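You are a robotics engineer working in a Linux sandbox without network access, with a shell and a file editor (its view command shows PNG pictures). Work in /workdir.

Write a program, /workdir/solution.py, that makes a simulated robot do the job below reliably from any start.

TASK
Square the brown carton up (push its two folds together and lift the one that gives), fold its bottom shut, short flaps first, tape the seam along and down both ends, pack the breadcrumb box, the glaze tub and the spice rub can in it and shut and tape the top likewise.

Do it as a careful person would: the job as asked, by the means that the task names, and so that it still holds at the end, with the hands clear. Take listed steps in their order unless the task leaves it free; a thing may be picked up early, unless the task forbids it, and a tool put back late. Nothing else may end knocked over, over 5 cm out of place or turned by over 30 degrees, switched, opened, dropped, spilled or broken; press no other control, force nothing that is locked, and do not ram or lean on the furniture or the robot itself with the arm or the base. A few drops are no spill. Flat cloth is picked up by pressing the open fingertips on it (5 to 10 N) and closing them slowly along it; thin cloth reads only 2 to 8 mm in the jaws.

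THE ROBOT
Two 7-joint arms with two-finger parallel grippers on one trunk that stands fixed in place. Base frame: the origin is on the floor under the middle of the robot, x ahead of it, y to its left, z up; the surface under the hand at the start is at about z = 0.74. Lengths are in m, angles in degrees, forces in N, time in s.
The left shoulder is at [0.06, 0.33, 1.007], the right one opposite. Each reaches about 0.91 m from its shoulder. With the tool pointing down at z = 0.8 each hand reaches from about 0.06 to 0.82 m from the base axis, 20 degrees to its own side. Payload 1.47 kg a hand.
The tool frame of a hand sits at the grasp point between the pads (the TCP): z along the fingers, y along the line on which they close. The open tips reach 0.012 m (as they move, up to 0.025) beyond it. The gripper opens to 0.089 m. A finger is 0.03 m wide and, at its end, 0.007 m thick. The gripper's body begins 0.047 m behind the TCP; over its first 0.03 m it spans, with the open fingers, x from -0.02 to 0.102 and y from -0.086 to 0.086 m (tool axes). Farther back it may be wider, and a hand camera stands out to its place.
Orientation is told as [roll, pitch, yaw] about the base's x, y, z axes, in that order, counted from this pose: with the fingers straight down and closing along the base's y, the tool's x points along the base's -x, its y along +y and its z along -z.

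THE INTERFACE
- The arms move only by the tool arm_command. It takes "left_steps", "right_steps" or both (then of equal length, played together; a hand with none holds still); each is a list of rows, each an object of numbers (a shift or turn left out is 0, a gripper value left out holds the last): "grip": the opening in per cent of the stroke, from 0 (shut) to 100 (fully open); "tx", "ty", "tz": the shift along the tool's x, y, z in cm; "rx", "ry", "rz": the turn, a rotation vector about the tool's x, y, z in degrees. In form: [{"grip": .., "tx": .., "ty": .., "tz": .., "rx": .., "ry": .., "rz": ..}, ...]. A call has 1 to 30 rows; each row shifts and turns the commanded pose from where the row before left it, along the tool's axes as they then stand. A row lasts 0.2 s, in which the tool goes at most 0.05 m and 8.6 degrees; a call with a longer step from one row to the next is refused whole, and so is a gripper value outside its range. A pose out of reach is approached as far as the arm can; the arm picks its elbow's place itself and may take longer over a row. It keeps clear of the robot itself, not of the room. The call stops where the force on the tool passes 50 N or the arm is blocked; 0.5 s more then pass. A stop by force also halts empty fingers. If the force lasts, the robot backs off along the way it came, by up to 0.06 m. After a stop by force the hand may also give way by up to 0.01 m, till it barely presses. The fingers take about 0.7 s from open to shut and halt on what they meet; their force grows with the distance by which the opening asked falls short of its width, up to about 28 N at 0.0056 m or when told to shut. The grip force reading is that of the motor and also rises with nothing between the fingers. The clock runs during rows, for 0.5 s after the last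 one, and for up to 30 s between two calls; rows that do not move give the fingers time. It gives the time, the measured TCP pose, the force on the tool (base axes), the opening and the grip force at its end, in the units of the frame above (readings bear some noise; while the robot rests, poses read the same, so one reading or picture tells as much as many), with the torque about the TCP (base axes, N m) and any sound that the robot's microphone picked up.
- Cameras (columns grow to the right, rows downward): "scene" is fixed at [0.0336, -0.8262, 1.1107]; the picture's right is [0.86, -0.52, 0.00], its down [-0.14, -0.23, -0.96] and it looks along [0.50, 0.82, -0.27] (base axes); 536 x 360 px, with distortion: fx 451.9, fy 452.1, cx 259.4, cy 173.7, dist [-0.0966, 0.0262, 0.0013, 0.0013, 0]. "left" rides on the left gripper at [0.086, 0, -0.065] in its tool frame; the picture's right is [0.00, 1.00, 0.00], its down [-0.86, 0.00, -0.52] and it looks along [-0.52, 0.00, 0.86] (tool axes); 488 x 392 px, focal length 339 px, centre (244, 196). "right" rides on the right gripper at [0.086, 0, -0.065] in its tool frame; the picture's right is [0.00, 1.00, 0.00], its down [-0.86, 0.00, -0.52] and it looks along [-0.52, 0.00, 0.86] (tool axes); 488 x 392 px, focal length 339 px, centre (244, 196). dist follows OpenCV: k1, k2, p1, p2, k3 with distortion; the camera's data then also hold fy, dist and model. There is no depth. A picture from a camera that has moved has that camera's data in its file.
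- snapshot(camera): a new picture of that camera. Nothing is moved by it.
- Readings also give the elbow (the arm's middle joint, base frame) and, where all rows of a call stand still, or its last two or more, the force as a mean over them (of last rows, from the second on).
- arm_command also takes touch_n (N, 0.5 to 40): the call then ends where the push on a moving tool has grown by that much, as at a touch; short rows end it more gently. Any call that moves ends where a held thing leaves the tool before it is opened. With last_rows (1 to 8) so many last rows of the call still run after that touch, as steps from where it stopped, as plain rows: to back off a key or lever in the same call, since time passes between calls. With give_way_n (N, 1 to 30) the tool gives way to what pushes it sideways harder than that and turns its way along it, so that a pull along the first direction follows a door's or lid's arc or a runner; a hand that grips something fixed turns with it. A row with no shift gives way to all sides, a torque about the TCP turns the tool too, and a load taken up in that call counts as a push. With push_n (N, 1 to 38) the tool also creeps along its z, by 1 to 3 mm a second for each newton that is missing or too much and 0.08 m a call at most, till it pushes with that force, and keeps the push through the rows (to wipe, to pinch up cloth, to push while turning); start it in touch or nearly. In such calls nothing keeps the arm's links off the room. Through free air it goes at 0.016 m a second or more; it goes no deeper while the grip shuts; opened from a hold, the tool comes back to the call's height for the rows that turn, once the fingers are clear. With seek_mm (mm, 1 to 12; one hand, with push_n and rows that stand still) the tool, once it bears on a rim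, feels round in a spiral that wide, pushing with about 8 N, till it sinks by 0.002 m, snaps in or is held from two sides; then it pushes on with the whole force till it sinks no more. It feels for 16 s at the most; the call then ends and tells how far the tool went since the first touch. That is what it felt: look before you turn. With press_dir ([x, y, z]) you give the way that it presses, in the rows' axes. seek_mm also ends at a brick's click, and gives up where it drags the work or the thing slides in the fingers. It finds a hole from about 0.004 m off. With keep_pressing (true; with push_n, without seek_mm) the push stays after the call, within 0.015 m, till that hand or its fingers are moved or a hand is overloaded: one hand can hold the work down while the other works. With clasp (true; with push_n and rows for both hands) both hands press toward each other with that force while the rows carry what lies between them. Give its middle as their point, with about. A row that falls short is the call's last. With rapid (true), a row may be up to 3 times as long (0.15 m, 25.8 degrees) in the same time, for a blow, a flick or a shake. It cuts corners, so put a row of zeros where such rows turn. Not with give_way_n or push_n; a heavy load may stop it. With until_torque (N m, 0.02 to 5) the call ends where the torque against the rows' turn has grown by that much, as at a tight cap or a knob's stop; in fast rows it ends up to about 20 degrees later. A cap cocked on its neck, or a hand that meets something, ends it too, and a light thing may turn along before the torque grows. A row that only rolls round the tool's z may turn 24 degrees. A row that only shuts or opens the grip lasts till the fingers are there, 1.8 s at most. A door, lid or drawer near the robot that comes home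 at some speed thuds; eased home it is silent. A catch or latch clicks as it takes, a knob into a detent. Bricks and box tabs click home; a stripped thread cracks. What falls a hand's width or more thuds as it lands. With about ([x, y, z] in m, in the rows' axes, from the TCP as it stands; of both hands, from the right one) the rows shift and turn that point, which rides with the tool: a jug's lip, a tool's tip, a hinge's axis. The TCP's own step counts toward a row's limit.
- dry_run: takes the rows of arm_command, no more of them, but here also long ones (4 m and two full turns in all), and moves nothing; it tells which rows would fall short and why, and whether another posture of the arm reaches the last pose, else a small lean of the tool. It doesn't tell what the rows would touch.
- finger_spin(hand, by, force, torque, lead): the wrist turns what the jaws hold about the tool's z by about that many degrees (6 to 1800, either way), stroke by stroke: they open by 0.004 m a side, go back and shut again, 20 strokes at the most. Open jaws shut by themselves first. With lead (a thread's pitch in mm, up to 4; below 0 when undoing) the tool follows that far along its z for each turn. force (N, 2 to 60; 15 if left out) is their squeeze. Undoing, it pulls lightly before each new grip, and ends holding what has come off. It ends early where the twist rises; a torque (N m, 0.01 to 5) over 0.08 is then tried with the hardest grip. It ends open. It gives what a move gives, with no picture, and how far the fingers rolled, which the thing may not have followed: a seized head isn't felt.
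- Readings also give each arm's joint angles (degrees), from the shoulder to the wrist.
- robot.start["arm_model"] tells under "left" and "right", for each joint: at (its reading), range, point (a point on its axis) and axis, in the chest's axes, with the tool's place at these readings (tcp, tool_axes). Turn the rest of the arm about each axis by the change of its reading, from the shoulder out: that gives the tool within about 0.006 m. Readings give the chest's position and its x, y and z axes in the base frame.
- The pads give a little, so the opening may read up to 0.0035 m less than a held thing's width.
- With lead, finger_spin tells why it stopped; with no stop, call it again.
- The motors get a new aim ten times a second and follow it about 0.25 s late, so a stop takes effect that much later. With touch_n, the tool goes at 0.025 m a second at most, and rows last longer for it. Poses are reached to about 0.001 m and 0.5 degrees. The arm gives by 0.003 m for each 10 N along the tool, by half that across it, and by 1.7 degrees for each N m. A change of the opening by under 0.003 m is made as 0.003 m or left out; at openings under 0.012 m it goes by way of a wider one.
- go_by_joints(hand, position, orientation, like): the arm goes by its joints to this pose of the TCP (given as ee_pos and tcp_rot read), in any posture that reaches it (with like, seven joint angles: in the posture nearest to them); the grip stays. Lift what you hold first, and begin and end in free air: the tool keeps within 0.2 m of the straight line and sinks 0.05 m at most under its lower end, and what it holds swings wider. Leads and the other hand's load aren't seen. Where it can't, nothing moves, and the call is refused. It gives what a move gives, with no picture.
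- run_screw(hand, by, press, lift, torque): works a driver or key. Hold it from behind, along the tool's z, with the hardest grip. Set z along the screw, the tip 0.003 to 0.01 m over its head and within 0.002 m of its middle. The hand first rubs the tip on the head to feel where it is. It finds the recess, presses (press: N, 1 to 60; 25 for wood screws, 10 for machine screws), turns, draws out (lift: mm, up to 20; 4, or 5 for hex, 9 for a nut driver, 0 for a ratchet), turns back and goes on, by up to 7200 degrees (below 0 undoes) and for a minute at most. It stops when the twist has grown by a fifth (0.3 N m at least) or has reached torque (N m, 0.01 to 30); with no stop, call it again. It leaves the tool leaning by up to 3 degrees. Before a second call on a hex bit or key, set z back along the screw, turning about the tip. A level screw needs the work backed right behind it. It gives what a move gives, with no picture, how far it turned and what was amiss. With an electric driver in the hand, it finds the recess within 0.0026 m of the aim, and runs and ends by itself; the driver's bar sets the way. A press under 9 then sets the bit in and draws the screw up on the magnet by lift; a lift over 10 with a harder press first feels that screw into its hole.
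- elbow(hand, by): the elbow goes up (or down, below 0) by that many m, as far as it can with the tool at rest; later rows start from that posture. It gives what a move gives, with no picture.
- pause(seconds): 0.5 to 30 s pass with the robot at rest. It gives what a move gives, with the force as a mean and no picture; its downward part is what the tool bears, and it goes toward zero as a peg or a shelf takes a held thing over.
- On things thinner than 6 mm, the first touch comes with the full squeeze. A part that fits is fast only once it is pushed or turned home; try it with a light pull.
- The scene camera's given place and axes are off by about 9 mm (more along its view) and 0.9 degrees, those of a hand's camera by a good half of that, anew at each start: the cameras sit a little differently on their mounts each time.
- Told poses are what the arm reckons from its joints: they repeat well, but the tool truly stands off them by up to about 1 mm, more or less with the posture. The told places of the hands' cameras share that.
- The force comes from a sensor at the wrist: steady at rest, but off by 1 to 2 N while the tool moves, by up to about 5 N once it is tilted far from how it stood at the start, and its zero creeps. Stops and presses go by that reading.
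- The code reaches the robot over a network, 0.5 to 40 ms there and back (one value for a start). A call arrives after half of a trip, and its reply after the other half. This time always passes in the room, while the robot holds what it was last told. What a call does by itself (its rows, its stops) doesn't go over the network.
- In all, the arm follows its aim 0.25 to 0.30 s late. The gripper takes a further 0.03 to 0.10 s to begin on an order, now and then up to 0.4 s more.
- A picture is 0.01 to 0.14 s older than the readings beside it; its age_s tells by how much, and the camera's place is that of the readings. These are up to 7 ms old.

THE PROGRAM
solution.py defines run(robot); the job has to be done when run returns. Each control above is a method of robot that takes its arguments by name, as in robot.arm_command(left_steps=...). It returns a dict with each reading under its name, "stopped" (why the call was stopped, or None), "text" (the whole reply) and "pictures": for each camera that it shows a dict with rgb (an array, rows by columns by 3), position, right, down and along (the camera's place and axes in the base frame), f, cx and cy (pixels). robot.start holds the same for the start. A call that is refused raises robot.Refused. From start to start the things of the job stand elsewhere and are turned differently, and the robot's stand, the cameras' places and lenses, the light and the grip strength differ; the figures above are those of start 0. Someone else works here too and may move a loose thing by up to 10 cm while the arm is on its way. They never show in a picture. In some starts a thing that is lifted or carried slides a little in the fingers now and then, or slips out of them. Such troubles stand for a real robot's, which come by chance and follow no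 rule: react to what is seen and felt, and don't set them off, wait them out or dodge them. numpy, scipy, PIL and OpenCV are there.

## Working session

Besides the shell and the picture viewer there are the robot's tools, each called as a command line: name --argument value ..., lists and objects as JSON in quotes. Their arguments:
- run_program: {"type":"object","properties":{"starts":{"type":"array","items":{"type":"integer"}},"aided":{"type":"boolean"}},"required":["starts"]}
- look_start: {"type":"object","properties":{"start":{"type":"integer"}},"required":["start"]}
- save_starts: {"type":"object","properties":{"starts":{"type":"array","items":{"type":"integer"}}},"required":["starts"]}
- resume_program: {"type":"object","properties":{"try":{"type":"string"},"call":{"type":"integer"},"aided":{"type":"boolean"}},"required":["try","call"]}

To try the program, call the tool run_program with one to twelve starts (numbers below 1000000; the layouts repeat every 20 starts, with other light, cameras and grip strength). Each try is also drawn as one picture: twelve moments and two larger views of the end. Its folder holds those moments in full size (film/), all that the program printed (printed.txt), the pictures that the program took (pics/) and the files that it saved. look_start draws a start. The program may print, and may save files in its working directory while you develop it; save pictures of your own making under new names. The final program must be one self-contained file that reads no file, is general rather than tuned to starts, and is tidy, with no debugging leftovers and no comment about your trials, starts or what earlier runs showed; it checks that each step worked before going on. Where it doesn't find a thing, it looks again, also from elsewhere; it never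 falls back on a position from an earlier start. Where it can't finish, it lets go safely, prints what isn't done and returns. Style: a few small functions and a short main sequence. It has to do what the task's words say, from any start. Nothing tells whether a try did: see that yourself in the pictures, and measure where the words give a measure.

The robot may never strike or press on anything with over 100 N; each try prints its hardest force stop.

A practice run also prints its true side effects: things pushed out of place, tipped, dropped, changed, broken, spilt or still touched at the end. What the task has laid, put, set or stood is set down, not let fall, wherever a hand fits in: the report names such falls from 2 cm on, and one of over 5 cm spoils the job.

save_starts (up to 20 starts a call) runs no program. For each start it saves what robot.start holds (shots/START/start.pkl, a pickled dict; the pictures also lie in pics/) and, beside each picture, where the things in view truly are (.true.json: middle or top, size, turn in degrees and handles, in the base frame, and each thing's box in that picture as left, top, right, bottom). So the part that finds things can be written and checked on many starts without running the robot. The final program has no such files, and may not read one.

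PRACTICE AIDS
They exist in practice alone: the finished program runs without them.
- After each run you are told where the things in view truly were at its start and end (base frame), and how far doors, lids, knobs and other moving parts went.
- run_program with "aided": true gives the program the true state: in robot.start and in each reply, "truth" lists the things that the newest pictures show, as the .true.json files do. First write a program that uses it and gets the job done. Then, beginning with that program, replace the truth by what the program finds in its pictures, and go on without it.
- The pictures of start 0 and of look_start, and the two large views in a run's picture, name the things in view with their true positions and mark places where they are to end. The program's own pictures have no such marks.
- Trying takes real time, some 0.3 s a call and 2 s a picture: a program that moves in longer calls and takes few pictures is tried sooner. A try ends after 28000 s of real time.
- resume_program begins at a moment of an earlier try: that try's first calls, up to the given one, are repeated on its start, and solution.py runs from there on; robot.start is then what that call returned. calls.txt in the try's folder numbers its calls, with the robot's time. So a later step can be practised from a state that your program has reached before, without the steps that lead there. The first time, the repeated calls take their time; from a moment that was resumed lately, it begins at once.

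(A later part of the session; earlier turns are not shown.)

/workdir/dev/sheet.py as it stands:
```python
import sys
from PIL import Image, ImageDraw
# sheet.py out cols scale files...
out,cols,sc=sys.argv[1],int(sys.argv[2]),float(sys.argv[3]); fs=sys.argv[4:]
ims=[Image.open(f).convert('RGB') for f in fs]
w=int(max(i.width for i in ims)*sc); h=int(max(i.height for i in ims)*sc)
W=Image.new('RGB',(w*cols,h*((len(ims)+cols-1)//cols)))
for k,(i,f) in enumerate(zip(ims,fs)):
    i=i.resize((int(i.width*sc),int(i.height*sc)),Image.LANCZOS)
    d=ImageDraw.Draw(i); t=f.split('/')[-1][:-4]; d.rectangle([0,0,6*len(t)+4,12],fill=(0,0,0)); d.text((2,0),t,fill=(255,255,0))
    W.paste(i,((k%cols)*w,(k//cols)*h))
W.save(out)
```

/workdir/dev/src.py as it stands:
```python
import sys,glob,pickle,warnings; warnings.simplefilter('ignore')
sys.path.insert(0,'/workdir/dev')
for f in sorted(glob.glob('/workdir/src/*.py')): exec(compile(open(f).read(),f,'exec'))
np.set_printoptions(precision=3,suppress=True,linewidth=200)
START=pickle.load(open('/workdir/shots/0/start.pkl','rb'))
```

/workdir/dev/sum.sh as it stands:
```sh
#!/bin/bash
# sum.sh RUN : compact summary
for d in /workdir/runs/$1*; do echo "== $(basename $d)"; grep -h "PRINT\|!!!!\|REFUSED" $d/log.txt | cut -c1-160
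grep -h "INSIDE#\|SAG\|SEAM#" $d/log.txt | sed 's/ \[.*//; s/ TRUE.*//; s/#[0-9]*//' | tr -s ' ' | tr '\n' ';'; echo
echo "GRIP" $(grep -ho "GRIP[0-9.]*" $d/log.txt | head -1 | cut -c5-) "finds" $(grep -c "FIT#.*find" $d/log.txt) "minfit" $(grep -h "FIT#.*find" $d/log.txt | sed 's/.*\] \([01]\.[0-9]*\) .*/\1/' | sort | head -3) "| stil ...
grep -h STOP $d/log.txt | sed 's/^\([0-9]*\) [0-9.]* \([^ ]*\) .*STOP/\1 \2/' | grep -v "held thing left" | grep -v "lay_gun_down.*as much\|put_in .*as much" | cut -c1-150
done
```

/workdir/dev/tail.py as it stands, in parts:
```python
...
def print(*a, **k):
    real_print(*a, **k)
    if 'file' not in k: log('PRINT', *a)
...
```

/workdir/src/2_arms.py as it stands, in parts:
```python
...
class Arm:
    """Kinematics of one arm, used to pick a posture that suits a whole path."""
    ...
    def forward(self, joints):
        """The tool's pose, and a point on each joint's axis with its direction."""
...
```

```bash
cd /workdir && dev/sum.sh 064 | cut -c1-220; grep -h "WALL" runs/064*/log.txt | cut -c1-150
```

```text
== 064_start40
 SEAM 0.248; SAG 0.0; INSIDE 314 314 0 0; INSIDE 148 262 148 0; INSIDE 100 325 147 100; SEAM 0.223; SAG 4.5;
GRIP 19.2 finds 18 minfit 0.86 0.86 0.86 | still 0.67 0.73 0.73 | leant 0 DEV 0 STRAIN 7
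== 064_start41
 SEAM 0.206; SAG -0.5; INSIDE 308 308 0 0; INSIDE 154 309 154 0; INSIDE 113 350 157 113; SEAM 0.200; SAG -0.5;
GRIP 25.2 finds 21 minfit 0.39 0.45 0.89 | still 0.58 0.67 0.67 | leant 0 DEV 0 STRAIN
== 064_start42
 SEAM 0.208; SAG -0.5; INSIDE 244 244 0 0; INSIDE 146 299 146 0; INSIDE 80 338 145 80; SEAM 0.224; SAG 0.0;
GRIP 25.6 finds 19 minfit FIT#42 pack>put_in>find>identify breadcrumb box[0/1] -0.01 [ 0.268 0.131 69.02 ] from [ 0.267 0.13 64.957] (2 views 0.0s) TRUE [0.364, 0.145, 0.76] yaw=-119.0 tilt=0 0.76 0.90 | still 0.33 0.64 
== 064_start43
 SEAM 0.237; SAG 3.5; INSIDE 310 310 0 0; INSIDE 149 280 149 0; INSIDE 103 367 149 103; SEAM 0.250; SAG 0.0;
GRIP 22.1 finds 27 minfit FIT#50 pack>put_in>find>identify glaze tub[0/1] -0.00 [ 0.401 0.092 -7.5 ] from [ 0.396 0.091 -7.5 ] (2 views 0.1s) TRUE [0.484, 0.137, 0.761] yaw=-78.0 tilt=0 0.51 0.85 | still 0.44 0.59 0.59 |
== 064_start44
 SEAM 0.214; SAG 0.5; INSIDE 328 328 0 0; INSIDE 149 325 149 0; INSIDE 105 426 148 105; SEAM 0.242; SAG 0.5;
GRIP 20.3 finds 20 minfit 0.51 0.88 0.88 | still 0.58 0.58 0.66 | leant 0 DEV 0 STRAIN
== 064_start45
 SEAM 0.210; SAG -0.5; INSIDE 267 267 0 0; INSIDE 148 286 148 0; INSIDE 105 325 146 105; SEAM 0.250; SAG -0.5;
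GRIP 24.6 finds 20 minfit 0.85 0.85 0.85 | still 0.57 0.58 0.68 | leant 0 DEV 1 STRAIN
== 064_start46
 SEAM 0.247; SAG 0.0; INSIDE 300 300 0 0; INSIDE 145 280 145 0; INSIDE 105 299 143 105; SEAM 0.205; SAG 2.5;
GRIP 19.6 finds 19 minfit 0.90 0.90 0.90 | still 0.69 0.69 0.71 | leant 0 DEV 0 STRAIN 10
== 064_start47
 SEAM 0.230; SAG -0.5; INSIDE 284 284 0 0; INSIDE 150 277 150 0; INSIDE 103 400 149 103; SEAM 0.231; SAG -0.5;
GRIP 25.4 finds 21 minfit 0.61 0.86 0.86 | still 0.62 0.70 0.72 | leant 0 DEV 2 STRAIN 8
== 064_start48
 SEAM 0.198; SAG -0.5; INSIDE 266 266 0 0; INSIDE 152 274 152 0; INSIDE 102 380 151 102; SEAM 0.233; SAG -1.0;
GRIP 25.5 finds 20 minfit 0.90 0.90 0.90 | still 0.57 0.63 0.64 | leant 0 DEV 0 STRAIN
== 064_start49
 SEAM 0.232; SAG 2.5; INSIDE 247 247 0 0; INSIDE 150 265 150 0; INSIDE 103 367 148 103; SEAM 0.226; SAG -0.5;
GRIP 25.6 finds 19 minfit 0.88 0.89 0.89 | still 0.60 0.68 0.72 | leant 0 DEV 0 STRAIN
== 064_start50
PRINT Broke off: the right hand fell short of its aim.
!!!! Trouble('the right hand fell short of its aim') 
PRINT Trying to pack the breadcrumb box: the right hand fell short of its aim.
PRINT Trying to pack the breadcrumb box: the right hand fell short of its aim.
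PRINT Trying to pack the breadcrumb box: the right hand fell short of its aim.
PRINT Trying to pack the breadcrumb box: the right hand fell short of its aim.
PRINT Trying to pack the breadcrumb box: the right hand fell short of its aim.
PRINT Not done: pack the breadcrumb box; pack the glaze tub; pack the spice rub can; raise the top's long flaps; fold the top's short flaps; turn the top's seam
PRINT Trying to take the hands away: the right hand fell short of its aim.
PRINT Trying to take the hands away: the right hand fell short of its aim.
PRINT Trying to take the hands away: the right hand fell short of its aim.
PRINT Trying to take the hands away: the right hand fell short of its aim.
PRINT Trying to take the hands away: the right hand fell short of its aim.
 SEAM 0.231; SAG -0.5;
GRIP 18.6 finds 14 minfit 0.45 0.83 0.83 | still 0.56 0.68 0.75 | leant 0 DEV 5 STRAIN 10
== 064_start51
!!!! Trouble('the hands did not get to the carton') 
PRINT Trying to square the carton: the hands did not get to the carton.
!!!! Trouble('the hands did not get to the carton') 
PRINT Trying to square the carton: the hands did not get to the carton.
 SEAM 0.218; SAG -0.5; INSIDE 319 319 0 0; INSIDE 151 303 151 0; INSIDE 107 416 152 107; SEAM 0.247; SAG -0.5;
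GRIP 25.1 finds 27 minfit 0.90 0.90 0.90 | still 0.55 0.60 0.65 | leant 0 DEV 0 STRAIN
27 square stopped in row 5 (left hand): the force on the tool changed by as much as was asked; the commanded pose now lies on the row's line, as far a
40 square stopped in row 5 (left hand): the force on the tool changed by as much as was asked; the commanded pose now lies on the row's line, as far a
53 square stopped in row 5 (left hand): the force on the tool changed by as much as was asked; the commanded pose now lies on the row's line, as far a
66 square stopped in row 5 (left hand): the force on the tool changed by as much as was asked; the commanded pose now lies on the row's line, as far a
94 square stopped in row 5 (left hand): the force on the tool changed by as much as was asked; the commanded pose now lies on the row's line, as far a
107 square stopped in row 5 (left hand): the force on the tool changed by as much as was asked; the commanded pose now lies on the row's line, as far 
120 square stopped in row 5 (left hand): the force on the tool changed by as much as was asked; the commanded pose now lies on the row's line, as far 
133 square stopped in row 5 (left hand): the force on the tool changed by as much as was asked; the commanded pose now lies on the row's line, as far 
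146 square stopped in row 5 (left hand): the force on the tool changed by as much as was asked; the commanded pose now lies on the row's line, as far 
159 square stopped in row 5 (left hand): the force on the tool changed by as much as was asked; the commanded pose now lies on the row's line, as far 
WALL 0.49400000000000005 LEAFLET Leaflet(line=array([-0.011,  0.603]), left_end=np.float64(0.05225229632023785))
WALL 0.542 LEAFLET Leaflet(line=array([-0.265,  0.619]), left_end=np.float64(0.20981889451965172))
WALL 0.49000000000000005 LEAFLET Leaflet(line=array([-0.096,  0.585]), left_end=np.float64(0.18189575787978568))
WALL 0.5055229933995226 LEAFLET Leaflet(line=array([-0.127,  0.681]), left_end=np.float64(0.12189724459640433))
WALL 0.5900000000000001 LEAFLET Leaflet(line=array([0.012, 0.695]), left_end=np.float64(0.14159045889847918))
WALL 0.4970771973703979 LEAFLET Leaflet(line=array([-0.002,  0.636]), left_end=np.float64(0.09716095061902777))
WALL 0.49472950868178384 LEAFLET Leaflet(line=array([-0.008,  0.656]), left_end=np.float64(0.08693105378799312))
WALL 0.5478913013617653 LEAFLET Leaflet(line=array([0.003, 0.583]), left_end=np.float64(0.14832989650936587))
WALL 0.542 LEAFLET Leaflet(line=array([0.022, 0.62 ]), left_end=np.float64(0.22638805809399995))
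WALL 0.49000000000000005 LEAFLET Leaflet(line=array([0.288, 0.712]), left_end=np.float64(0.13863966164143457))
WALL 0.5920000000000001 LEAFLET Leaflet(line=array([-0.004,  0.581]), left_end=np.float64(0.19737063660164905))
WALL 0.5940000000000001 LEAFLET Leaflet(line=array([-0.066,  0.634]), left_end=np.float64(0.21965712458858294))
WALL 0.5940000000000001 LEAFLET Leaflet(line=array([-0.066,  0.634]), left_end=np.float64(0.21965712458858294))
WALL 0.5940000000000001 LEAFLET Leaflet(line=array([-0.066,  0.634]), left_end=np.float64(0.21965712458858294))
```

```bash
cd /workdir && sed -n '/==== 11/,$p' runs/064_start50/log.txt | cut -c1-420 | head -40
```

```text
==== 11 pack the breadcrumb box (after call 273)
274 484.0 pack>put_in>ready>withdraw right=5 |L [0.418 0.029 1.177] F[-0.1 0.3 0. ] w0.0 |R [0.419 -0.329 1.178] F[0.2 0.1 -0.2] w0.0
275 489.2 pack>put_in>ready>swing>go_by_joints hand=left |L [0.5 0.28 1.25] F[-0.4 -0.2 0.2] w0.0 q[-37  8 52 62 -7 113 -79] |R [0.419 -0.329 1.178] F[0.3 -0.3 -0.2] w0.0
276 492.6 pack>put_in>ready>swing>go_by_joints hand=right |L [0.5 0.28 1.25] F[0. 0.3 0. ] w0.0 |R [0.42 -0.33  1.081] F[-0.1 -0.2 -0.1] w0.0 q[5 -23 -4 121 -2 82 -10]
277 497.0 pack>put_in>ready right=15 |L [0.5 0.28 1.25] F[-0.3 0. -0.3] w0.0 |R [0.258 0.246 0.871] F[0.6 -0.4 0. ] w75.1 right hand out of reach, approached as far as the arm can: row 15 (row 15: the arm would meet the other arm; short by 0.004 m and 0.0 degrees)
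278 snap right
   FIT#44 pack>put_in>still_there breadcrumb box[0/1] 0.97 [ 0.262  0.249 12.039] from [ 0.263  0.251 11.328] (1 views 0.0s) TRUE [0.265, 0.249, 0.76] yaw=-168.0 tilt=0
279 498.9 pack>put_in right=5 touch_n=5 |L [0.5 0.28 1.25] F[-0.3 0.1 -0.3] w0.0 |R [0.257 0.247 0.861] F[0.8 -0.2 0.2] w75.1 DEVIATES from[44 34 38 96 -40 56 87] emu[47 42 33 97 -47 49 93] real[44 35 38 96 -41 56 88] right hand out of reach, approached as far as the arm can: row 1 (row 1: the arm would meet the other arm; short by 0.006 m and 0.0 degrees)
PRINT Broke off: the right hand fell short of its aim.
280 500.1 pack>let_go right=2 |L [0.5 0.28 1.25] F[-0.1 0.3 -0.4] w0.0 |R [0.25 0.246 0.89 ] F[0.4 0.5 0.1] w75.1 DEVIATES from[44 35 38 96 -41 56 88] emu[44 32 39 96 -39 58 87] real[38 35 48 95 -45 62 90]
281 501.1 pack>let_go>withdraw right=17 |L [0.5 0.28 1.25] F[0.1 0.1 -0.3] w0.0 |R [0.25 0.246 0.941] F[0. -0.2 0.2] w75.1 DEVIATES from[38 35 48 95 -45 62 90] emu[-3 -23  3 121  1 82 -13] real[37 32 49 92 -40 67 86] right hand out of reach, approached as far as the arm can: row 2 (row 2: the arm would meet the other arm; short by 0.015 m and 0.0 degrees)
!!!! Trouble('the right hand fell short of its aim') 
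PRINT Trying to pack the breadcrumb box: the right hand fell short of its aim.
282 501.9 let_go right=2 |L [0.5 0.28 1.25] F[0.  0.2 -0.4] w0.0 |R [0.251 0.246 0.94 ] F[0.1 -0.2 0.2] w75.1 right hand out of reach, approached as far as the arm can: row 1 (row 1: the arm would meet the other arm; short by 0.015 m and 0.0 degrees)
PRINT Trying to pack the breadcrumb box: the right hand fell short of its aim.
283 502.6 let_go right=2 |L [0.5 0.28 1.25] F[0.  0. -0.3] w0.0 |R [0.251 0.246 0.94 ] F[0.2 -0.1 0.1] w75.1 right hand out of reach, approached as far as the arm can: row 1 (row 1: the arm would meet the other arm; short by 0.015 m and 0.0 degrees)
PRINT Trying to pack the breadcrumb box: the right hand fell short of its aim.
284 503.4 let_go right=2 |L [0.5 0.28 1.25] F[-0.1 0.2 -0.3] w0.0 |R [0.251 0.246 0.94 ] F[0.1 -0.4 0.2] w75.1 right hand out of reach, approached as far as the arm can: row 1 (row 1: the arm would meet the other arm; short by 0.015 m and 0.0 degrees)
PRINT Trying to pack the breadcrumb box: the right hand fell short of its aim.
285 504.2 let_go right=2 |L [0.5 0.28 1.25] F[0.  0. -0.3] w0.0 |R [0.251 0.246 0.94 ] F[0.3 -0.3 0. ] w75.1 right hand out of reach, approached as far as the arm can: row 1 (row 1: the arm would meet the other arm; short by 0.015 m and 0.0 degrees)
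PRINT Trying to pack the breadcrumb box: the right hand fell short of its aim.
PRINT Not done: pack the breadcrumb box; pack the glaze tub; pack the spice rub can; raise the top's long flaps; fold the top's short flaps; turn the top's seam to the tape gun; fold the top's long flaps; tape the top; put the tape gun back
286 504.9 let_go right=2 |L [0.5 0.28 1.25] F[0.  0.3 -0.4] w0.0 |R [0.251 0.246 0.94 ] F[0. -0.4 0.4] w75.1 right hand out of reach, approached as far as the arm can: row 1 (row 1: the arm would meet the other arm; short by 0.015 m and 0.0 degrees)
PRINT Trying to take the hands away: the right hand fell short of its aim.
287 505.7 let_go right=2 |L [0.5 0.28 1.25] F[-0.1 0. -0.3] w0.0 |R [0.251 0.246 0.94 ] F[0.3 -0.2 0.2] w75.1 right hand out of reach, approached as far as the arm can: row 1 (row 1: the arm would meet the other arm; short by 0.015 m and 0.0 degrees)
PRINT Trying to take the hands away: the right hand fell short of its aim.
288 506.5 let_go right=2 |L [0.5 0.28 1.25] F[0.  0.4 -0.6] w0.0 |R [0.251 0.246 0.94 ] F[0.1 -0.2 0.5] w75.1 right hand out of reach, approached as far as the arm can: row 1 (row 1: the arm would meet the other arm; short by 0.015 m and 0.0 degrees)
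PRINT Trying to take the hands away: the right hand fell short of its aim.
289 507.2 let_go right=2 |L [0.5 0.28 1.25] F[-0.1 0.2 -0.3] w0.0 |R [0.251 0.246 0.94 ] F[0. -0.3 0.3] w75.1 right hand out of reach, approached as far as the arm can: row 1 (row 1: the arm would meet the other arm; short by 0.015 m and 0.0 degrees)
PRINT Trying to take the hands away: the right hand fell short of its aim.
290 508.0 let_go right=2 |L [0.5 0.28 1.25] F[0.  0.1 -0.2] w0.0 |R [0.251 0.246 0.94 ] F[0.1 -0.1 0.3] w75.1 right hand out of reach, approached as far as the arm can: row 1 (row 1: the arm would meet the other arm; short by 0.015 m and 0.0 degrees)
PRINT Trying to take the hands away: the right hand fell short of its aim.
```

```bash
cd /workdir && cat > tmp/g1.py <<'EOF'
exec(open('dev/src.py').read())
L,R=Arm(START,'left'),Arm(START,'right')
for ql,qr in (([-37,8,52,62,-7,113,-79],[44,35,38,96,-41,56,88]),([-37,8,52,62,-7,113,-79],[37,32,49,92,-40,67,86])):
    for a,q in((L,ql),(R,qr)):
        p,pts,ax=a.forward(np.array(q,float)); print(p.p); print(np.hstack([pts,ax]))
EOF
python3 tmp/g1.py; grep -h "meet the other" runs/0[56]*/log.txt | cut -c1-140 | sort | uniq | head -30; grep -l "meet the other" runs/0[56]*/log.txt
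```

```text
[0.498 0.275 1.25 ]
[[ 0.06   0.33   1.007  0.     0.    -1.   ]
 [ 0.06   0.33   1.007 -0.602  0.799  0.   ]
 [ 0.092  0.355  1.297 -0.111 -0.084 -0.99 ]
 [ 0.143  0.341  1.293  0.253  0.961 -0.11 ]
 [ 0.424  0.29   1.497 -0.901  0.192 -0.389]
 [ 0.424  0.29   1.497  0.208  0.978  0.003]
 [ 0.498  0.275  1.4    0.001 -0.003  1.   ]]
[0.257 0.248 0.86 ]
[[ 0.06  -0.33   1.007  0.     0.     1.   ]
 [ 0.06  -0.33   1.007 -0.695  0.719  0.   ]
 [ 0.181 -0.213  1.247  0.413  0.398  0.819]
 [ 0.183 -0.166  1.223 -0.91   0.216  0.353]
 [ 0.213  0.161  1.099 -0.007  0.845 -0.535]
 [ 0.213  0.161  1.099 -0.959 -0.158 -0.237]
 [ 0.222  0.24   1.006  0.232  0.048 -0.971]]
[0.498 0.275 1.25 ]
[[ 0.06   0.33   1.007  0.     0.    -1.   ]
 [ 0.06   0.33   1.007 -0.602  0.799  0.   ]
 [ 0.092  0.355  1.297 -0.111 -0.084 -0.99 ]
 [ 0.143  0.341  1.293  0.253  0.961 -0.11 ]
 [ 0.424  0.29   1.497 -0.901  0.192 -0.389]
 [ 0.424  0.29   1.497  0.208  0.978  0.003]
 [ 0.498  0.275  1.4    0.001 -0.003  1.   ]]
[0.255 0.24  0.933]
[[ 0.06  -0.33   1.007  0.     0.     1.   ]
 [ 0.06  -0.33   1.007 -0.602  0.799  0.   ]
 [ 0.184 -0.237  1.255  0.423  0.319  0.848]
 [ 0.183 -0.187  1.237 -0.906  0.139  0.4  ]
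 [ 0.208  0.157  1.173 -0.025  0.926 -0.377]
 [ 0.208  0.157  1.173 -0.966 -0.12  -0.231]
 [ 0.22   0.236  1.079  0.228  0.032 -0.973]]
277 497.0 pack>put_in>ready right=15 |L [0.5 0.28 1.25] F[-0.3 0. -0.3] w0.0 |R [0.258 0.246 0.871] F[0.6 -0.4 0. ] w75.1 right hand out of 
279 498.9 pack>put_in right=5 touch_n=5 |L [0.5 0.28 1.25] F[-0.3 0.1 -0.3] w0.0 |R [0.257 0.247 0.861] F[0.8 -0.2 0.2] w75.1 DEVIATES from[
281 501.1 pack>let_go>withdraw right=17 |L [0.5 0.28 1.25] F[0.1 0.1 -0.3] w0.0 |R [0.25 0.246 0.941] F[0. -0.2 0.2] w75.1 DEVIATES from[38 
282 501.9 let_go right=2 |L [0.5 0.28 1.25] F[0.  0.2 -0.4] w0.0 |R [0.251 0.246 0.94 ] F[0.1 -0.2 0.2] w75.1 right hand out of reach, appro
283 502.6 let_go right=2 |L [0.5 0.28 1.25] F[0.  0. -0.3] w0.0 |R [0.251 0.246 0.94 ] F[0.2 -0.1 0.1] w75.1 right hand out of reach, approa
284 503.4 let_go right=2 |L [0.5 0.28 1.25] F[-0.1 0.2 -0.3] w0.0 |R [0.251 0.246 0.94 ] F[0.1 -0.4 0.2] w75.1 right hand out of reach, appr
285 504.2 let_go right=2 |L [0.5 0.28 1.25] F[0.  0. -0.3] w0.0 |R [0.251 0.246 0.94 ] F[0.3 -0.3 0. ] w75.1 right hand out of reach, approa
286 504.9 let_go right=2 |L [0.5 0.28 1.25] F[0.  0.3 -0.4] w0.0 |R [0.251 0.246 0.94 ] F[0. -0.4 0.4] w75.1 right hand out of reach, approa
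287 505.7 let_go right=2 |L [0.5 0.28 1.25] F[-0.1 0. -0.3] w0.0 |R [0.251 0.246 0.94 ] F[0.3 -0.2 0.2] w75.1 right hand out of reach, appro
288 506.5 let_go right=2 |L [0.5 0.28 1.25] F[0.  0.4 -0.6] w0.0 |R [0.251 0.246 0.94 ] F[0.1 -0.2 0.5] w75.1 right hand out of reach, appro
289 507.2 let_go right=2 |L [0.5 0.28 1.25] F[-0.1 0.2 -0.3] w0.0 |R [0.251 0.246 0.94 ] F[0. -0.3 0.3] w75.1 right hand out of reach, appro
290 508.0 let_go right=2 |L [0.5 0.28 1.25] F[0.  0.1 -0.2] w0.0 |R [0.251 0.246 0.94 ] F[0.1 -0.1 0.3] w75.1 right hand out of reach, appro
runs/064_start50/log.txt
```

```bash
cd /workdir && sed -n '/==== 1 /,/==== 2 /p' runs/064_start51/log.txt | grep -v "find\|snap\|withdraw" | cut -c1-330 | head -24; echo ...; sed -n '/==== 1 /,/==== 2 /p' runs/064_start51/log.txt | grep -v "find\|snap\|withdraw" | cut -c1-330 | tail -24; grep "FIT#[1-5] " runs/064_start51/log.txt | cut -c1-250
```

```text
==== 1 square the carton (after call 19)
21 37.1 square>ready>swing>go_by_joints hand=left |L [0.5  0.054 1.08 ] F[-0.2 0.3 0.1] w88.8 q[25 8 8 88 -1 83 -1] |R [0.449 -0.331 1.126] F[0.2 -0.2 0.1] w88.8
22 39.1 square>ready>swing>go_by_joints hand=right |L [0.5  0.055 1.08 ] F[-0.3 -0.1 -0.1] w88.8 |R [0.434 -0.33  1.103] F[-0.1 -0.3 0. ] w88.8 q[31 -22 -21 115 -15 86 64]
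23 40.6 square>ready>swing>go_by_joints hand=right |L [0.5  0.055 1.08 ] F[-0.2 -0.1 0.2] w88.8 |R [0.42 -0.33 1.08] F[-0.1 -0.5 -0.2] w88.8 q[70 -42 -48 119 -30 92 64]
24 42.6 square>ready left=6 right=6 |L [0.535 0.055 0.86 ] F[-0.5 -0.4 -0.5] w0.0 |R [0.314 -0.267 0.86 ] F[-0.3 -0.1 0.2] w0.0
   FIT#6 square>still_there carton[0/1] 0.97 [   0.423   -0.101 -127.153] from [   0.425   -0.106 -124.271] (2 views 0.1s) TRUE  mid=[ 0.425 -0.104  0.746] yaw=-124.0 tilt=0 bb=0 bt=0 bW=178 fb=0 ft=0 lb=0 lt=0 lW=2 rb=-0 rt=-0 rW=2
27 47.3 square left=5 right=5 touch_n=5 |L [0.537 0.055 0.768] F[-0.4 0.1 0.7] w0.0 |R [0.309 -0.261 0.769] F[0. -0.5 0.2] w0.0 STOP stopped in row 5 (left hand): the force on the tool changed by as much as was asked; the commanded pose now lies on the row's line, as far along as the tool got
35 61.1 square>ready>swing>go_by_joints hand=left |L [0.5  0.055 1.08 ] F[-0.2 0. -0.2] w0.0 q[24 8 9 88 -2 83 -1] |R [0.42 -0.33  1.177] F[0.1 -0.4 -0.3] w0.0
36 62.6 square>ready>swing>go_by_joints hand=right |L [0.5  0.055 1.08 ] F[-0.7 -0.2 -0.2] w0.0 |R [0.42 -0.33 1.08] F[0. -0.3 0.1] w0.0 q[71 -42 -48 119 -30 92 64]
37 65.2 square>ready left=6 right=6 |L [0.535 0.054 0.861] F[-0.4 0.1 -0.4] w0.0 |R [0.317 -0.267 0.86 ] F[0. -0.3 -0.2] w0.0
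   FIT#8 square>still_there carton[0/1] 0.97 [   0.422   -0.101 -127.022] from [   0.426   -0.106 -124.366] (2 views 0.1s) TRUE  mid=[ 0.425 -0.104  0.746] yaw=-124.0 tilt=0 bb=0 bt=0 bW=178 fb=0 ft=0 lb=0 lt=0 lW=2 rb=-0 rt=-0 rW=2
40 69.9 square left=5 right=5 touch_n=5 |L [0.536 0.054 0.768] F[-0.6 -0.4 0.4] w0.0 |R [0.312 -0.262 0.767] F[-0.2 -0.4 0.1] w0.0 STOP stopped in row 5 (left hand): the force on the tool changed by as much as was asked; the commanded pose now lies on the row's line, as far along as the tool got
48 85.2 square>ready>swing>go_by_joints hand=left |L [0.5  0.054 1.08 ] F[-0.1 -0.3 -0.4] w0.0 q[23 8 10 88 -2 83 -1] |R [0.421 -0.33  1.178] F[-0.1 -0.3 -0.1] w0.0
49 86.8 square>ready>swing>go_by_joints hand=right |L [0.499 0.054 1.08 ] F[-0.5 -0.4 0. ] w0.0 |R [0.42 -0.33 1.08] F[0. -0.5 -0.1] w0.0 q[70 -42 -48 119 -30 92 64]
50 89.4 square>ready left=6 right=6 |L [0.536 0.053 0.86 ] F[0. 0.4 0. ] w0.0 |R [0.315 -0.268 0.86 ] F[-0.1 -0.2 -0.3] w0.0
   FIT#10 square>still_there carton[0/1] 0.97 [   0.422   -0.1   -126.848] from [   0.425   -0.106 -124.54 ] (2 views 0.1s) TRUE  mid=[ 0.425 -0.104  0.746] yaw=-124.0 tilt=0 bb=0 bt=0 bW=178 fb=0 ft=0 lb=0 lt=0 lW=2 rb=-0 rt=-0 rW=2
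53 94.1 square left=5 right=5 touch_n=5 |L [0.537 0.053 0.768] F[0. -0.3 0.5] w0.0 |R [0.31 -0.263 0.768] F[-0.3 -0.4 -0.1] w0.0 STOP stopped in row 5 (left hand): the force on the tool changed by as much as was asked; the commanded pose now lies on the row's line, as far along as the tool got
61 108.8 square>ready>swing>go_by_joints hand=left |L [0.5  0.055 1.08 ] F[-0.6 0.2 0. ] w0.0 q[24 8 9 89 -1 83 -2] |R [0.42 -0.33  1.177] F[-0.3 -0.1 -0.3] w0.0
62 110.4 square>ready>swing>go_by_joints hand=right |L [0.499 0.055 1.08 ] F[-0.2 -0.1 0.2] w0.0 |R [0.42 -0.33  1.079] F[0. -0.2 -0.2] w0.0 q[71 -42 -48 119 -30 92 64]
63 112.2 square>ready left=6 right=6 |L [0.536 0.055 0.86 ] F[-0.3 -0.4 -0.2] w0.0 |R [0.317 -0.267 0.86 ] F[0.2 -0.3 -0.4] w0.0
   FIT#12 square>still_there carton[0/1] 0.97 [   0.422   -0.101 -126.978] from [   0.425   -0.106 -124.319] (2 views 0.1s) TRUE  mid=[ 0.425 -0.104  0.746] yaw=-124.0 tilt=0 bb=0 bt=0 bW=178 fb=0 ft=0 lb=0 lt=0 lW=2 rb=-0 rt=-0 rW=2
66 117.0 square left=5 right=5 touch_n=5 |L [0.536 0.056 0.768] F[-0.5 -0.3 0.5] w0.0 |R [0.312 -0.262 0.768] F[0. -0.1 -0.3] w0.0 STOP stopped in row 5 (left hand): the force on the tool changed by as much as was asked; the commanded pose now lies on the row's line, as far along as the tool got
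!!!! Trouble('the hands did not get to the carton') 
PRINT Trying to square the carton: the hands did not get to the carton.
...
143 251.0 square>ready left=6 right=6 |L [0.536 0.056 0.86 ] F[-0.2 -0.1 -0.5] w0.0 |R [0.315 -0.266 0.861] F[-0.1 0. -0.6] w0.0
   FIT#25 square>still_there carton[0/1] 0.97 [   0.423   -0.101 -126.791] from [   0.425   -0.106 -124.483] (2 views 0.1s) TRUE  mid=[ 0.425 -0.104  0.746] yaw=-124.0 tilt=0 bb=0 bt=0 bW=178 fb=0 ft=0 lb=0 lt=0 lW=2 rb=-0 rt=-0 rW=2
146 255.7 square left=5 right=5 touch_n=5 |L [0.537 0.056 0.768] F[-0.2 0.4 0.4] w0.0 |R [0.311 -0.261 0.769] F[0.2 -0.3 -0.4] w0.0 STOP stopped in row 5 (left hand): the force on the tool changed by as much as was asked; the commanded pose now lies on the row's line, as far along as the tool got
154 271.8 square>ready>swing>go_by_joints hand=left |L [0.5  0.055 1.079] F[0. 0.3 0.5] w0.0 q[22 8 11 88 -2 84 -1] |R [0.42 -0.331 1.177] F[0.3 -0.1 -0.4] w0.0
155 273.3 square>ready>swing>go_by_joints hand=right |L [0.5  0.055 1.079] F[-0.2 -0.2 0. ] w0.0 |R [0.42 -0.33 1.08] F[0.2 -0.5 -0.5] w0.0 q[70 -42 -48 119 -30 92 64]
156 275.2 square>ready left=6 right=6 |L [0.537 0.054 0.86 ] F[-0.8 -0.7 -0.1] w0.0 |R [0.314 -0.266 0.86 ] F[0. -0.2 -0.7] w0.0
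   FIT#27 square>still_there carton[0/1] 0.97 [   0.422   -0.101 -127.086] from [   0.425   -0.106 -124.563] (2 views 0.1s) TRUE  mid=[ 0.425 -0.104  0.746] yaw=-124.0 tilt=0 bb=0 bt=0 bW=178 fb=0 ft=0 lb=0 lt=0 lW=2 rb=-0 rt=-0 rW=2
159 279.9 square left=5 right=5 touch_n=5 |L [0.539 0.054 0.769] F[-0.2 -0.4 -0.2] w0.0 |R [0.309 -0.261 0.768] F[0. -0.4 -0.7] w0.0 STOP stopped in row 5 (left hand): the force on the tool changed by as much as was asked; the commanded pose now lies on the row's line, as far along as the tool got
167 293.6 square>ready>swing>go_by_joints hand=left |L [0.501 0.055 1.079] F[-0.5 -0.3 0. ] w0.0 q[23 8 10 88 -1 84 -2] |R [0.42 -0.33  1.177] F[-0.1 -0.6 -0.4] w0.0
168 295.1 square>ready>swing>go_by_joints hand=right |L [0.5  0.054 1.08 ] F[-0.1 -0.4 -0.1] w0.0 |R [0.42 -0.33 1.08] F[0.1 -0.3 -0.4] w0.0 q[70 -42 -48 119 -30 92 64]
169 296.9 square>ready left=6 right=6 |L [0.535 0.055 0.861] F[-0.5 -0.2 0.1] w0.0 |R [0.315 -0.266 0.86 ] F[0.2 -0.3 -0.3] w0.0
   FIT#29 square>still_there carton[0/1] 0.97 [   0.422   -0.101 -127.036] from [   0.425   -0.106 -124.452] (2 views 0.1s) TRUE  mid=[ 0.425 -0.104  0.746] yaw=-124.0 tilt=0 bb=0 bt=0 bW=178 fb=0 ft=0 lb=0 lt=0 lW=2 rb=-0 rt=-0 rW=2
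172 301.3 square left=5 right=5 touch_n=5 |L [0.538 0.054 0.768] F[-2.7 0.7 4.8] w0.0 |R [0.31 -0.261 0.766] F[0.3 -0.2 -0.6] w0.0
   FIT#30 square>still_there carton[0/1] 0.95 [   0.399   -0.083 -125.558] from [   0.424   -0.103 -125.744] (2 views 0.1s) TRUE  mid=[ 0.425 -0.104  0.746] yaw=-124.0 tilt=0 bb=0 bt=0 bW=178 ft=0 lb=0 lt=0 lW=2 rb=-0 rt=-0 rW=2
175 302.2 square>pinch left=1 right=1 |L [0.537 0.052 0.768] F[0.3 1.8 4.2] w0.0 |R [0.313 -0.256 0.766] F[0. -0.6 -0.4] w0.0
176 303.1 square>pinch left=1 right=1 |L [0.536 0.051 0.768] F[1.3 1.4 3.3] w0.0 |R [0.313 -0.256 0.766] F[-1.2 -2.  0.4] w0.0
177 303.8 square>pinch left=1 right=1 |L [0.536 0.051 0.768] F[2. 2.3 3.2] w0.0 |R [0.313 -0.256 0.766] F[-3. -3.7 1.5] w0.0
178 304.6 square>pinch left=1 right=1 |L [0.536 0.051 0.768] F[2.1 3.4 3.2] w0.0 |R [0.313 -0.256 0.766] F[-3.7 -6.2 2.5] w0.0
179 311.2 square left=30 right=30 |L [0.468 0.037 0.856] F[1.2 5. 0.2] w0.0 |R [0.377 -0.247 0.886] F[-1.8 -4.1 1.9] w0.0
180 315.4 square left=18 right=18 |L [0.424 -0.013 0.884] F[0.7 17.5 -2.7] w0.0 |R [0.423 -0.2  0.91 ] F[-0.9 -17.8  1.1] w0.0
181 325.9 square>wait seconds=10 |L [0.424 -0.013 0.884] F[0.8 17.3 -2.6] w0.0 |R [0.423 -0.2  0.91 ] F[-0.9 -17.7  0.8] w0.0
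182 330.5 square left=20 right=20 |L [0.422 0.01 0.772] F[0. -0.5 -0.3] w0.0 |R [0.422 -0.226 0.913] F[0. -0.5 -0.6] w0.0
183 332.3 square left=6 right=6 |L [0.422 0.03 0.773] F[0.2 -0.2 -0.6] w0.0 |R [0.422 -0.256 0.928] F[-0.5 -0.2 -0.8] w0.0
==== 2 stand it bottom up (after call 189)
   FIT#1 survey>identify carton[0/1] 0.99 [   0.425   -0.106 -124.271] from [  0.45  -0.1  -90.  ] (9 views 0.3s) TRUE  mid=[ 0.425 -0.104  0.746] yaw=-124.0 tilt=0 bb=0 bt=0 bW=178 fb=0 ft=0 lb=0 lW=2 rb=-0 rt=-0 rW=2
   FIT#2 survey>identify tape gun[0/1] 0.97 [ 0.517 -0.393  8.661] from [ 0.5 -0.4  0. ] (9 views 0.2s) TRUE [0.518, -0.391, 0.769] yaw=7.0 tilt=0
   FIT#3 survey>identify breadcrumb box[0/1] 0.94 [0.316 0.184 1.541] from [0.45 0.2  0.  ] (9 views 0.3s) TRUE [0.315, 0.184, 0.76] yaw=2.0 tilt=0
   FIT#4 survey>identify glaze tub[0/1] 0.98 [0.53  0.205 0.   ] from [0.45 0.2  0.  ] (9 views 0.5s) TRUE [0.529, 0.207, 0.761] yaw=138.0 tilt=0
   FIT#5 survey>identify spice rub can[0/1] 0.96 [0.635 0.265 0.   ] from [0.45 0.2  0.  ] (9 views 0.4s) TRUE [0.636, 0.268, 0.758] yaw=76.0 tilt=0
```

```bash
cd /workdir && for d in runs/062* runs/064*; do echo -n "$(basename $d) "; grep -h " square left=5 right=5 touch" $d/log.txt | tail -1 | cut -c1-150 | sed 's/.*touch_n=5//'; done; ls runs/064_start51/ | head -50; python3 dev/sheet.py tmp/a.png 1 1.3 runs/064_start51/fit29.jpg runs/064_start51/fit30.jpg
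```

```text
062_start20  |L [0.347 0.093 0.766] F[0.  0. -0.1] w0.0 |R [0.406 -0.294 0.767] F[0.  0.1 -0.2] w0.0
062_start21  |L [0.365 0.044 0.767] F[-0.1 0.1 0.1] w0.0 |R [0.443 -0.337 0.766] F[0.3 -0.1 0.2] w0.0
062_start22  |L [0.292 0.029 0.766] F[0.3 0.1 0.2] w0.0 |R [0.367 -0.353 0.766] F[-0.2 -0.1 -0.1] w0.0
062_start23  |L [0.394 0.04 0.766] F[-0.2 -0.3 0.1] w0.0 |R [0.481 -0.343 0.766] F[0.2 -0.2 -0.1] w0.0
062_start24  |L [0.426 0.161 0.766] F[-0.1 -0.1 -0.1] w0.0 |R [0.387 -0.226 0.766] F[0. -0.1 0. ] w0.0
062_start25  |L [0.427 0.049 0.766] F[-0.1 -0.2 0.1] w0.0 |R [0.429 -0.341 0.766] F[0.3 0. 0. ] w0.0
062_start31  |L [0.536 0.054 0.767] F[0.4 -0.2 0.6] w0.0 |R [0.308 -0.263 0.767] F[-0.1 0.5 0.1] w0.0
062_start33  |L [0.469 0.006 0.767] F[0.1 0.2 0. ] w0.0 |R [0.513 -0.382 0.766] F[0. 0.1 0.2] w0.0
062_start35  |L [0.535 0.129 0.766] F[0.1 0.3 0.2] w0.0 |R [0.538 -0.259 0.766] F[-0.2 -0.3 -0.2] w0.0
062_start37  |L [0.447 0.118 0.766] F[0.2 0.3 0. ] w0.0 |R [0.519 -0.269 0.766] F[0. -0.2 0.1] w0.0
062_start38  |L [0.476 0.043 0.766] F[0.2 -0.8 0.1] w0.0 |R [0.375 -0.333 0.766] F[-0.3 0.1 -0.1] w0.0
062_start39  |L [0.521 0.205 0.766] F[0.3 -0.2 0. ] w0.0 |R [0.573 -0.182 0.766] F[-0.1 0.2 0.1] w0.0
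064_start40  |L [0.342 0.092 0.766] F[0. 0. 0.2] w0.0 |R [0.409 -0.29  0.766] F[0. -0.2 0.1] w0.0
064_start41  |L [0.361 0.045 0.766] F[0. 0.7 0. ] w0.0 |R [0.445 -0.336 0.765] F[0.2 -0.3 0. ] w0.0
064_start42  |L [0.289 0.028 0.767] F[0. -0.6 -0.3] w0.0 |R [0.363 -0.355 0.766] F[-0.1 0. -0.2] w0.0
064_start43  |L [0.391 0.04 0.766] F[0.2 0.2 0.1] w0.0 |R [0.48 -0.342 0.766] F[-0.4 -0.1 -0.1] w0.0
064_start44  |L [0.429 0.162 0.765] F[0.3 -0.1 0.4] w0.0 |R [0.392 -0.226 0.766] F[0.1 0. 0.3] w0.0
064_start45  |L [0.434 0.046 0.765] F[0.3 0.2 0.1] w0.0 |R [0.43 -0.344 0.766] F[0.3 -0.1 0.1] w0.0
064_start46  |L [0.463 0.08 0.766] F[0. 0. 0.1] w0.0 |R [0.543 -0.303 0.766] F[0.1 0. 0. ] w0.0
064_start47  |L [0.356 0.077 0.767] F[-0.3 0.1 0.2] w0.0 |R [0.376 -0.314 0.766] F[-0.5 -0.1 1. ] w0.0
064_start48  |L [0.314 0.081 0.766] F[0. 0.1 0.2] w0.0 |R [0.46 -0.283 0.766] F[-0.2 0.3 -0.2] w0.0
064_start49  |L [0.428 0.011 0.766] F[0. 0.4 0. ] w0.0 |R [0.333 -0.37  0.767] F[0.1 -0.2 0. ] w0.0
064_start50  |L [0.401 0.109 0.767] F[-0.4 0.1 0. ] w0.0 |R [0.371 -0.279 0.766] F[0.6 0. 0. ] w0.0
064_start51  |L [0.538 0.054 0.768] F[-2.7 0.7 4.8] w0.0 |R [0.31 -0.261 0.766] F[0.3 -0.2 -0.6] w0.0
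calls.txt
film
film.png
fit06.jpg
fit06.pkl
fit07.jpg
fit07.pkl
fit08.jpg
fit08.pkl
fit09.jpg
fit09.pkl
fit10.jpg
fit10.pkl
fit11.jpg
fit11.pkl
fit12.jpg
fit12.pkl
fit13.jpg
fit13.pkl
fit14.jpg
fit14.pkl
fit15.jpg
fit15.pkl
fit16.jpg
fit16.pkl
fit17.jpg
fit17.pkl
fit18.jpg
fit18.pkl
fit19.jpg
fit19.pkl
fit20.jpg
fit20.pkl
fit21.jpg
fit21.pkl
fit22.jpg
fit22.pkl
fit23.jpg
fit23.pkl
fit24.jpg
fit24.pkl
fit25.jpg
fit25.pkl
fit26.jpg
fit26.pkl
fit27.jpg
fit27.pkl
fit28.jpg
fit28.pkl
fit29.jpg
```

View /workdir/tmp/a.png

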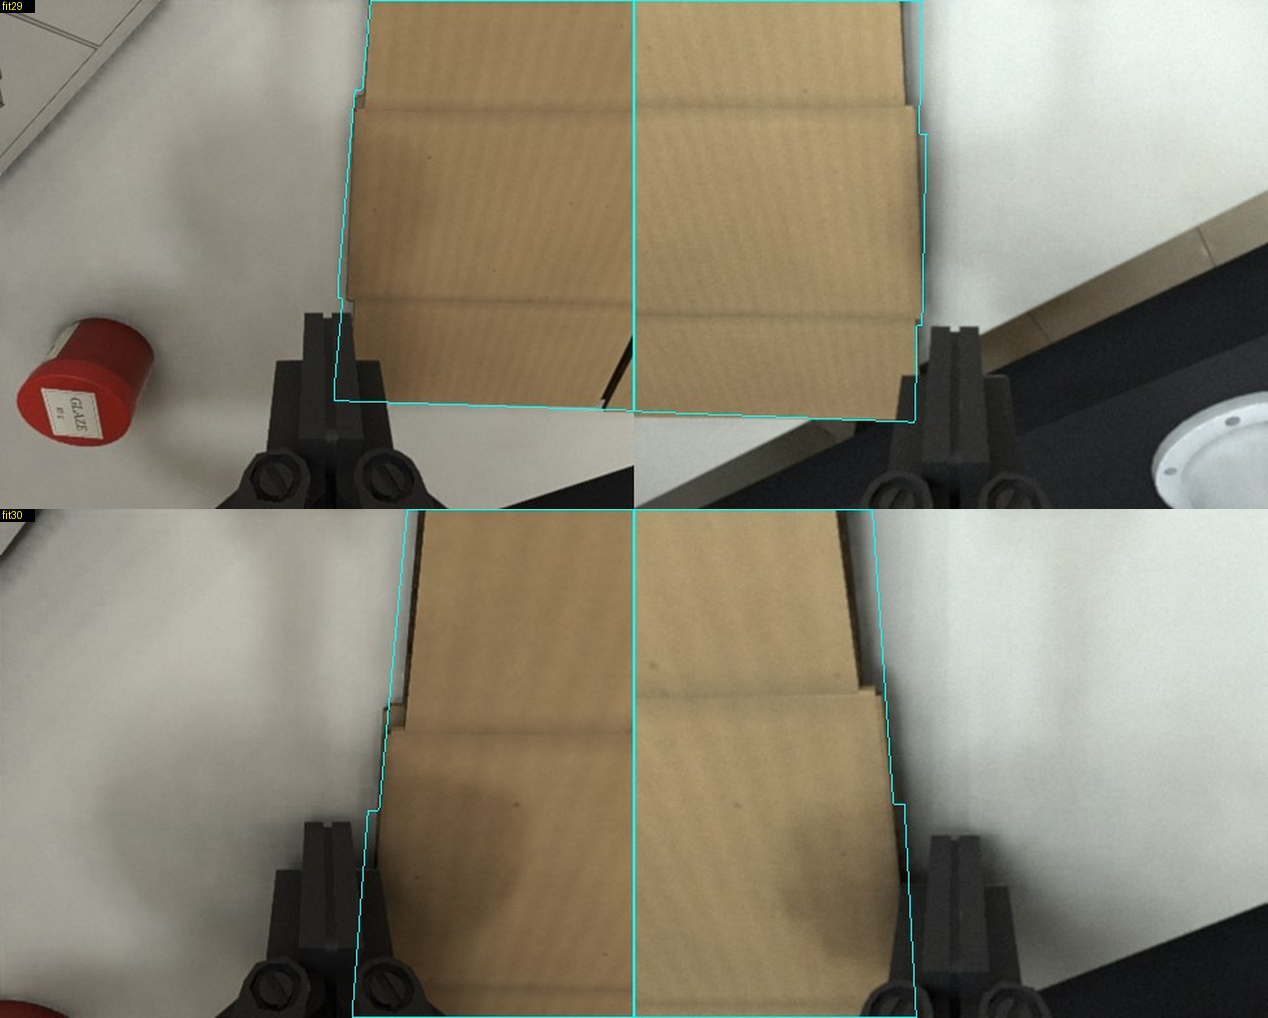

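```bash
cd /workdir && ls runs/064_start51/film; sed -n '170,178p' runs/064_start51/calls.txt | cut -c1-400; for d in runs/064_start4[0-3] runs/062_start31; do grep -h "square>pinch" $d/log.txt | cut -c1-150 | tail -3; done; python3 dev/sheet.py tmp/a.png 2 1 $(ls runs/064_start51/film/* | head -4)
```

```text
00_0s.png
01_34s.png
02_89s.png
03_133s.png
04_189s.png
05_264s.png
06_415s.png
07_574s.png
08_708s.png
09_833s.png
10_1029s.png
11_1143s.png
170 296.9 s snapshot
171 296.9 s snapshot
172 301.3 s arm_command
173 301.3 s snapshot
174 301.3 s snapshot
175 302.2 s arm_command
176 303.1 s arm_command
177 303.8 s arm_command
178 304.6 s arm_command
29 50.1 square>pinch left=1 right=1 |L [0.343 0.088 0.766] F[-0.8 2.3 1. ] w0.0 |R [0.407 -0.285 0.766] F[0.2 -3.4 0.7] w0.0
30 50.8 square>pinch left=1 right=1 |L [0.343 0.088 0.766] F[-0.7 3.4 1.3] w0.0 |R [0.407 -0.285 0.766] F[0.3 -3.9 0.6] w0.0
31 51.6 square>pinch left=1 right=1 |L [0.343 0.088 0.766] F[-1.1 6.  2.5] w0.0 |R [0.407 -0.285 0.766] F[0.7 -6.9 1.3] w0.0
58 84.6 square>pinch left=1 right=1 |L [0.362 0.039 0.766] F[-0.7 2.3 0.6] w0.0 |R [0.444 -0.331 0.766] F[0.9 -2.8 -0.1] w0.0
59 85.3 square>pinch left=1 right=1 |L [0.362 0.039 0.766] F[-1.2 4.1 1.4] w0.0 |R [0.443 -0.331 0.766] F[1.3 -4.1 -0.2] w0.0
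60 86.1 square>pinch left=1 right=1 |L [0.362 0.039 0.766] F[-1.7 6.2 2.3] w0.0 |R [0.444 -0.331 0.766] F[1.9 -6.7 -0.3] w0.0
46 73.0 square>pinch left=1 right=1 |L [0.29 0.022 0.766] F[-1.2 2.3 -0.5] w0.0 |R [0.362 -0.349 0.766] F[0.2 -2.2 -0.4] w0.0
47 73.7 square>pinch left=1 right=1 |L [0.29 0.022 0.766] F[-0.9 4.5 1.3] w0.0 |R [0.362 -0.349 0.766] F[0.6 -3.6 -0.5] w0.0
48 74.4 square>pinch left=1 right=1 |L [0.29 0.022 0.766] F[-2.2 5.8 2.4] w0.0 |R [0.363 -0.349 0.766] F[0.9 -6.2 -0.6] w0.0
33 50.5 square>pinch left=1 right=1 |L [0.393 0.033 0.766] F[-1.7 5.7 2.8] w0.0 |R [0.478 -0.336 0.766] F[0.9 -5.3 -0.2] w0.0
34 51.3 square>pinch left=1 right=1 |L [0.393 0.033 0.766] F[-2.4 4.9 2.9] w0.0 |R [0.478 -0.336 0.766] F[1.2 -5.7 -0.2] w0.0
35 52.0 square>pinch left=1 right=1 |L [0.393 0.033 0.766] F[-2.5 8.1 3.6] w0.0 |R [0.478 -0.336 0.766] F[1.5 -7.3 -0.5] w0.0
31 50.3 square>pinch left=1 right=1 |L [0.533 0.05 0.767] F[2. 1.6 0.8] w0.0 |R [0.312 -0.258 0.767] F[-1.9 -2.3 1.2] w0.0
32 51.0 square>pinch left=1 right=1 |L [0.533 0.05 0.767] F[2.4 3.3 0.7] w0.0 |R [0.312 -0.258 0.767] F[-2.5 -2.7 1.3] w0.0
33 51.8 square>pinch left=1 right=1 |L [0.534 0.05 0.767] F[3.3 3.7 1.8] w0.0 |R [0.312 -0.257 0.766] F[-4.1 -5.6 2.8] w0.0
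```

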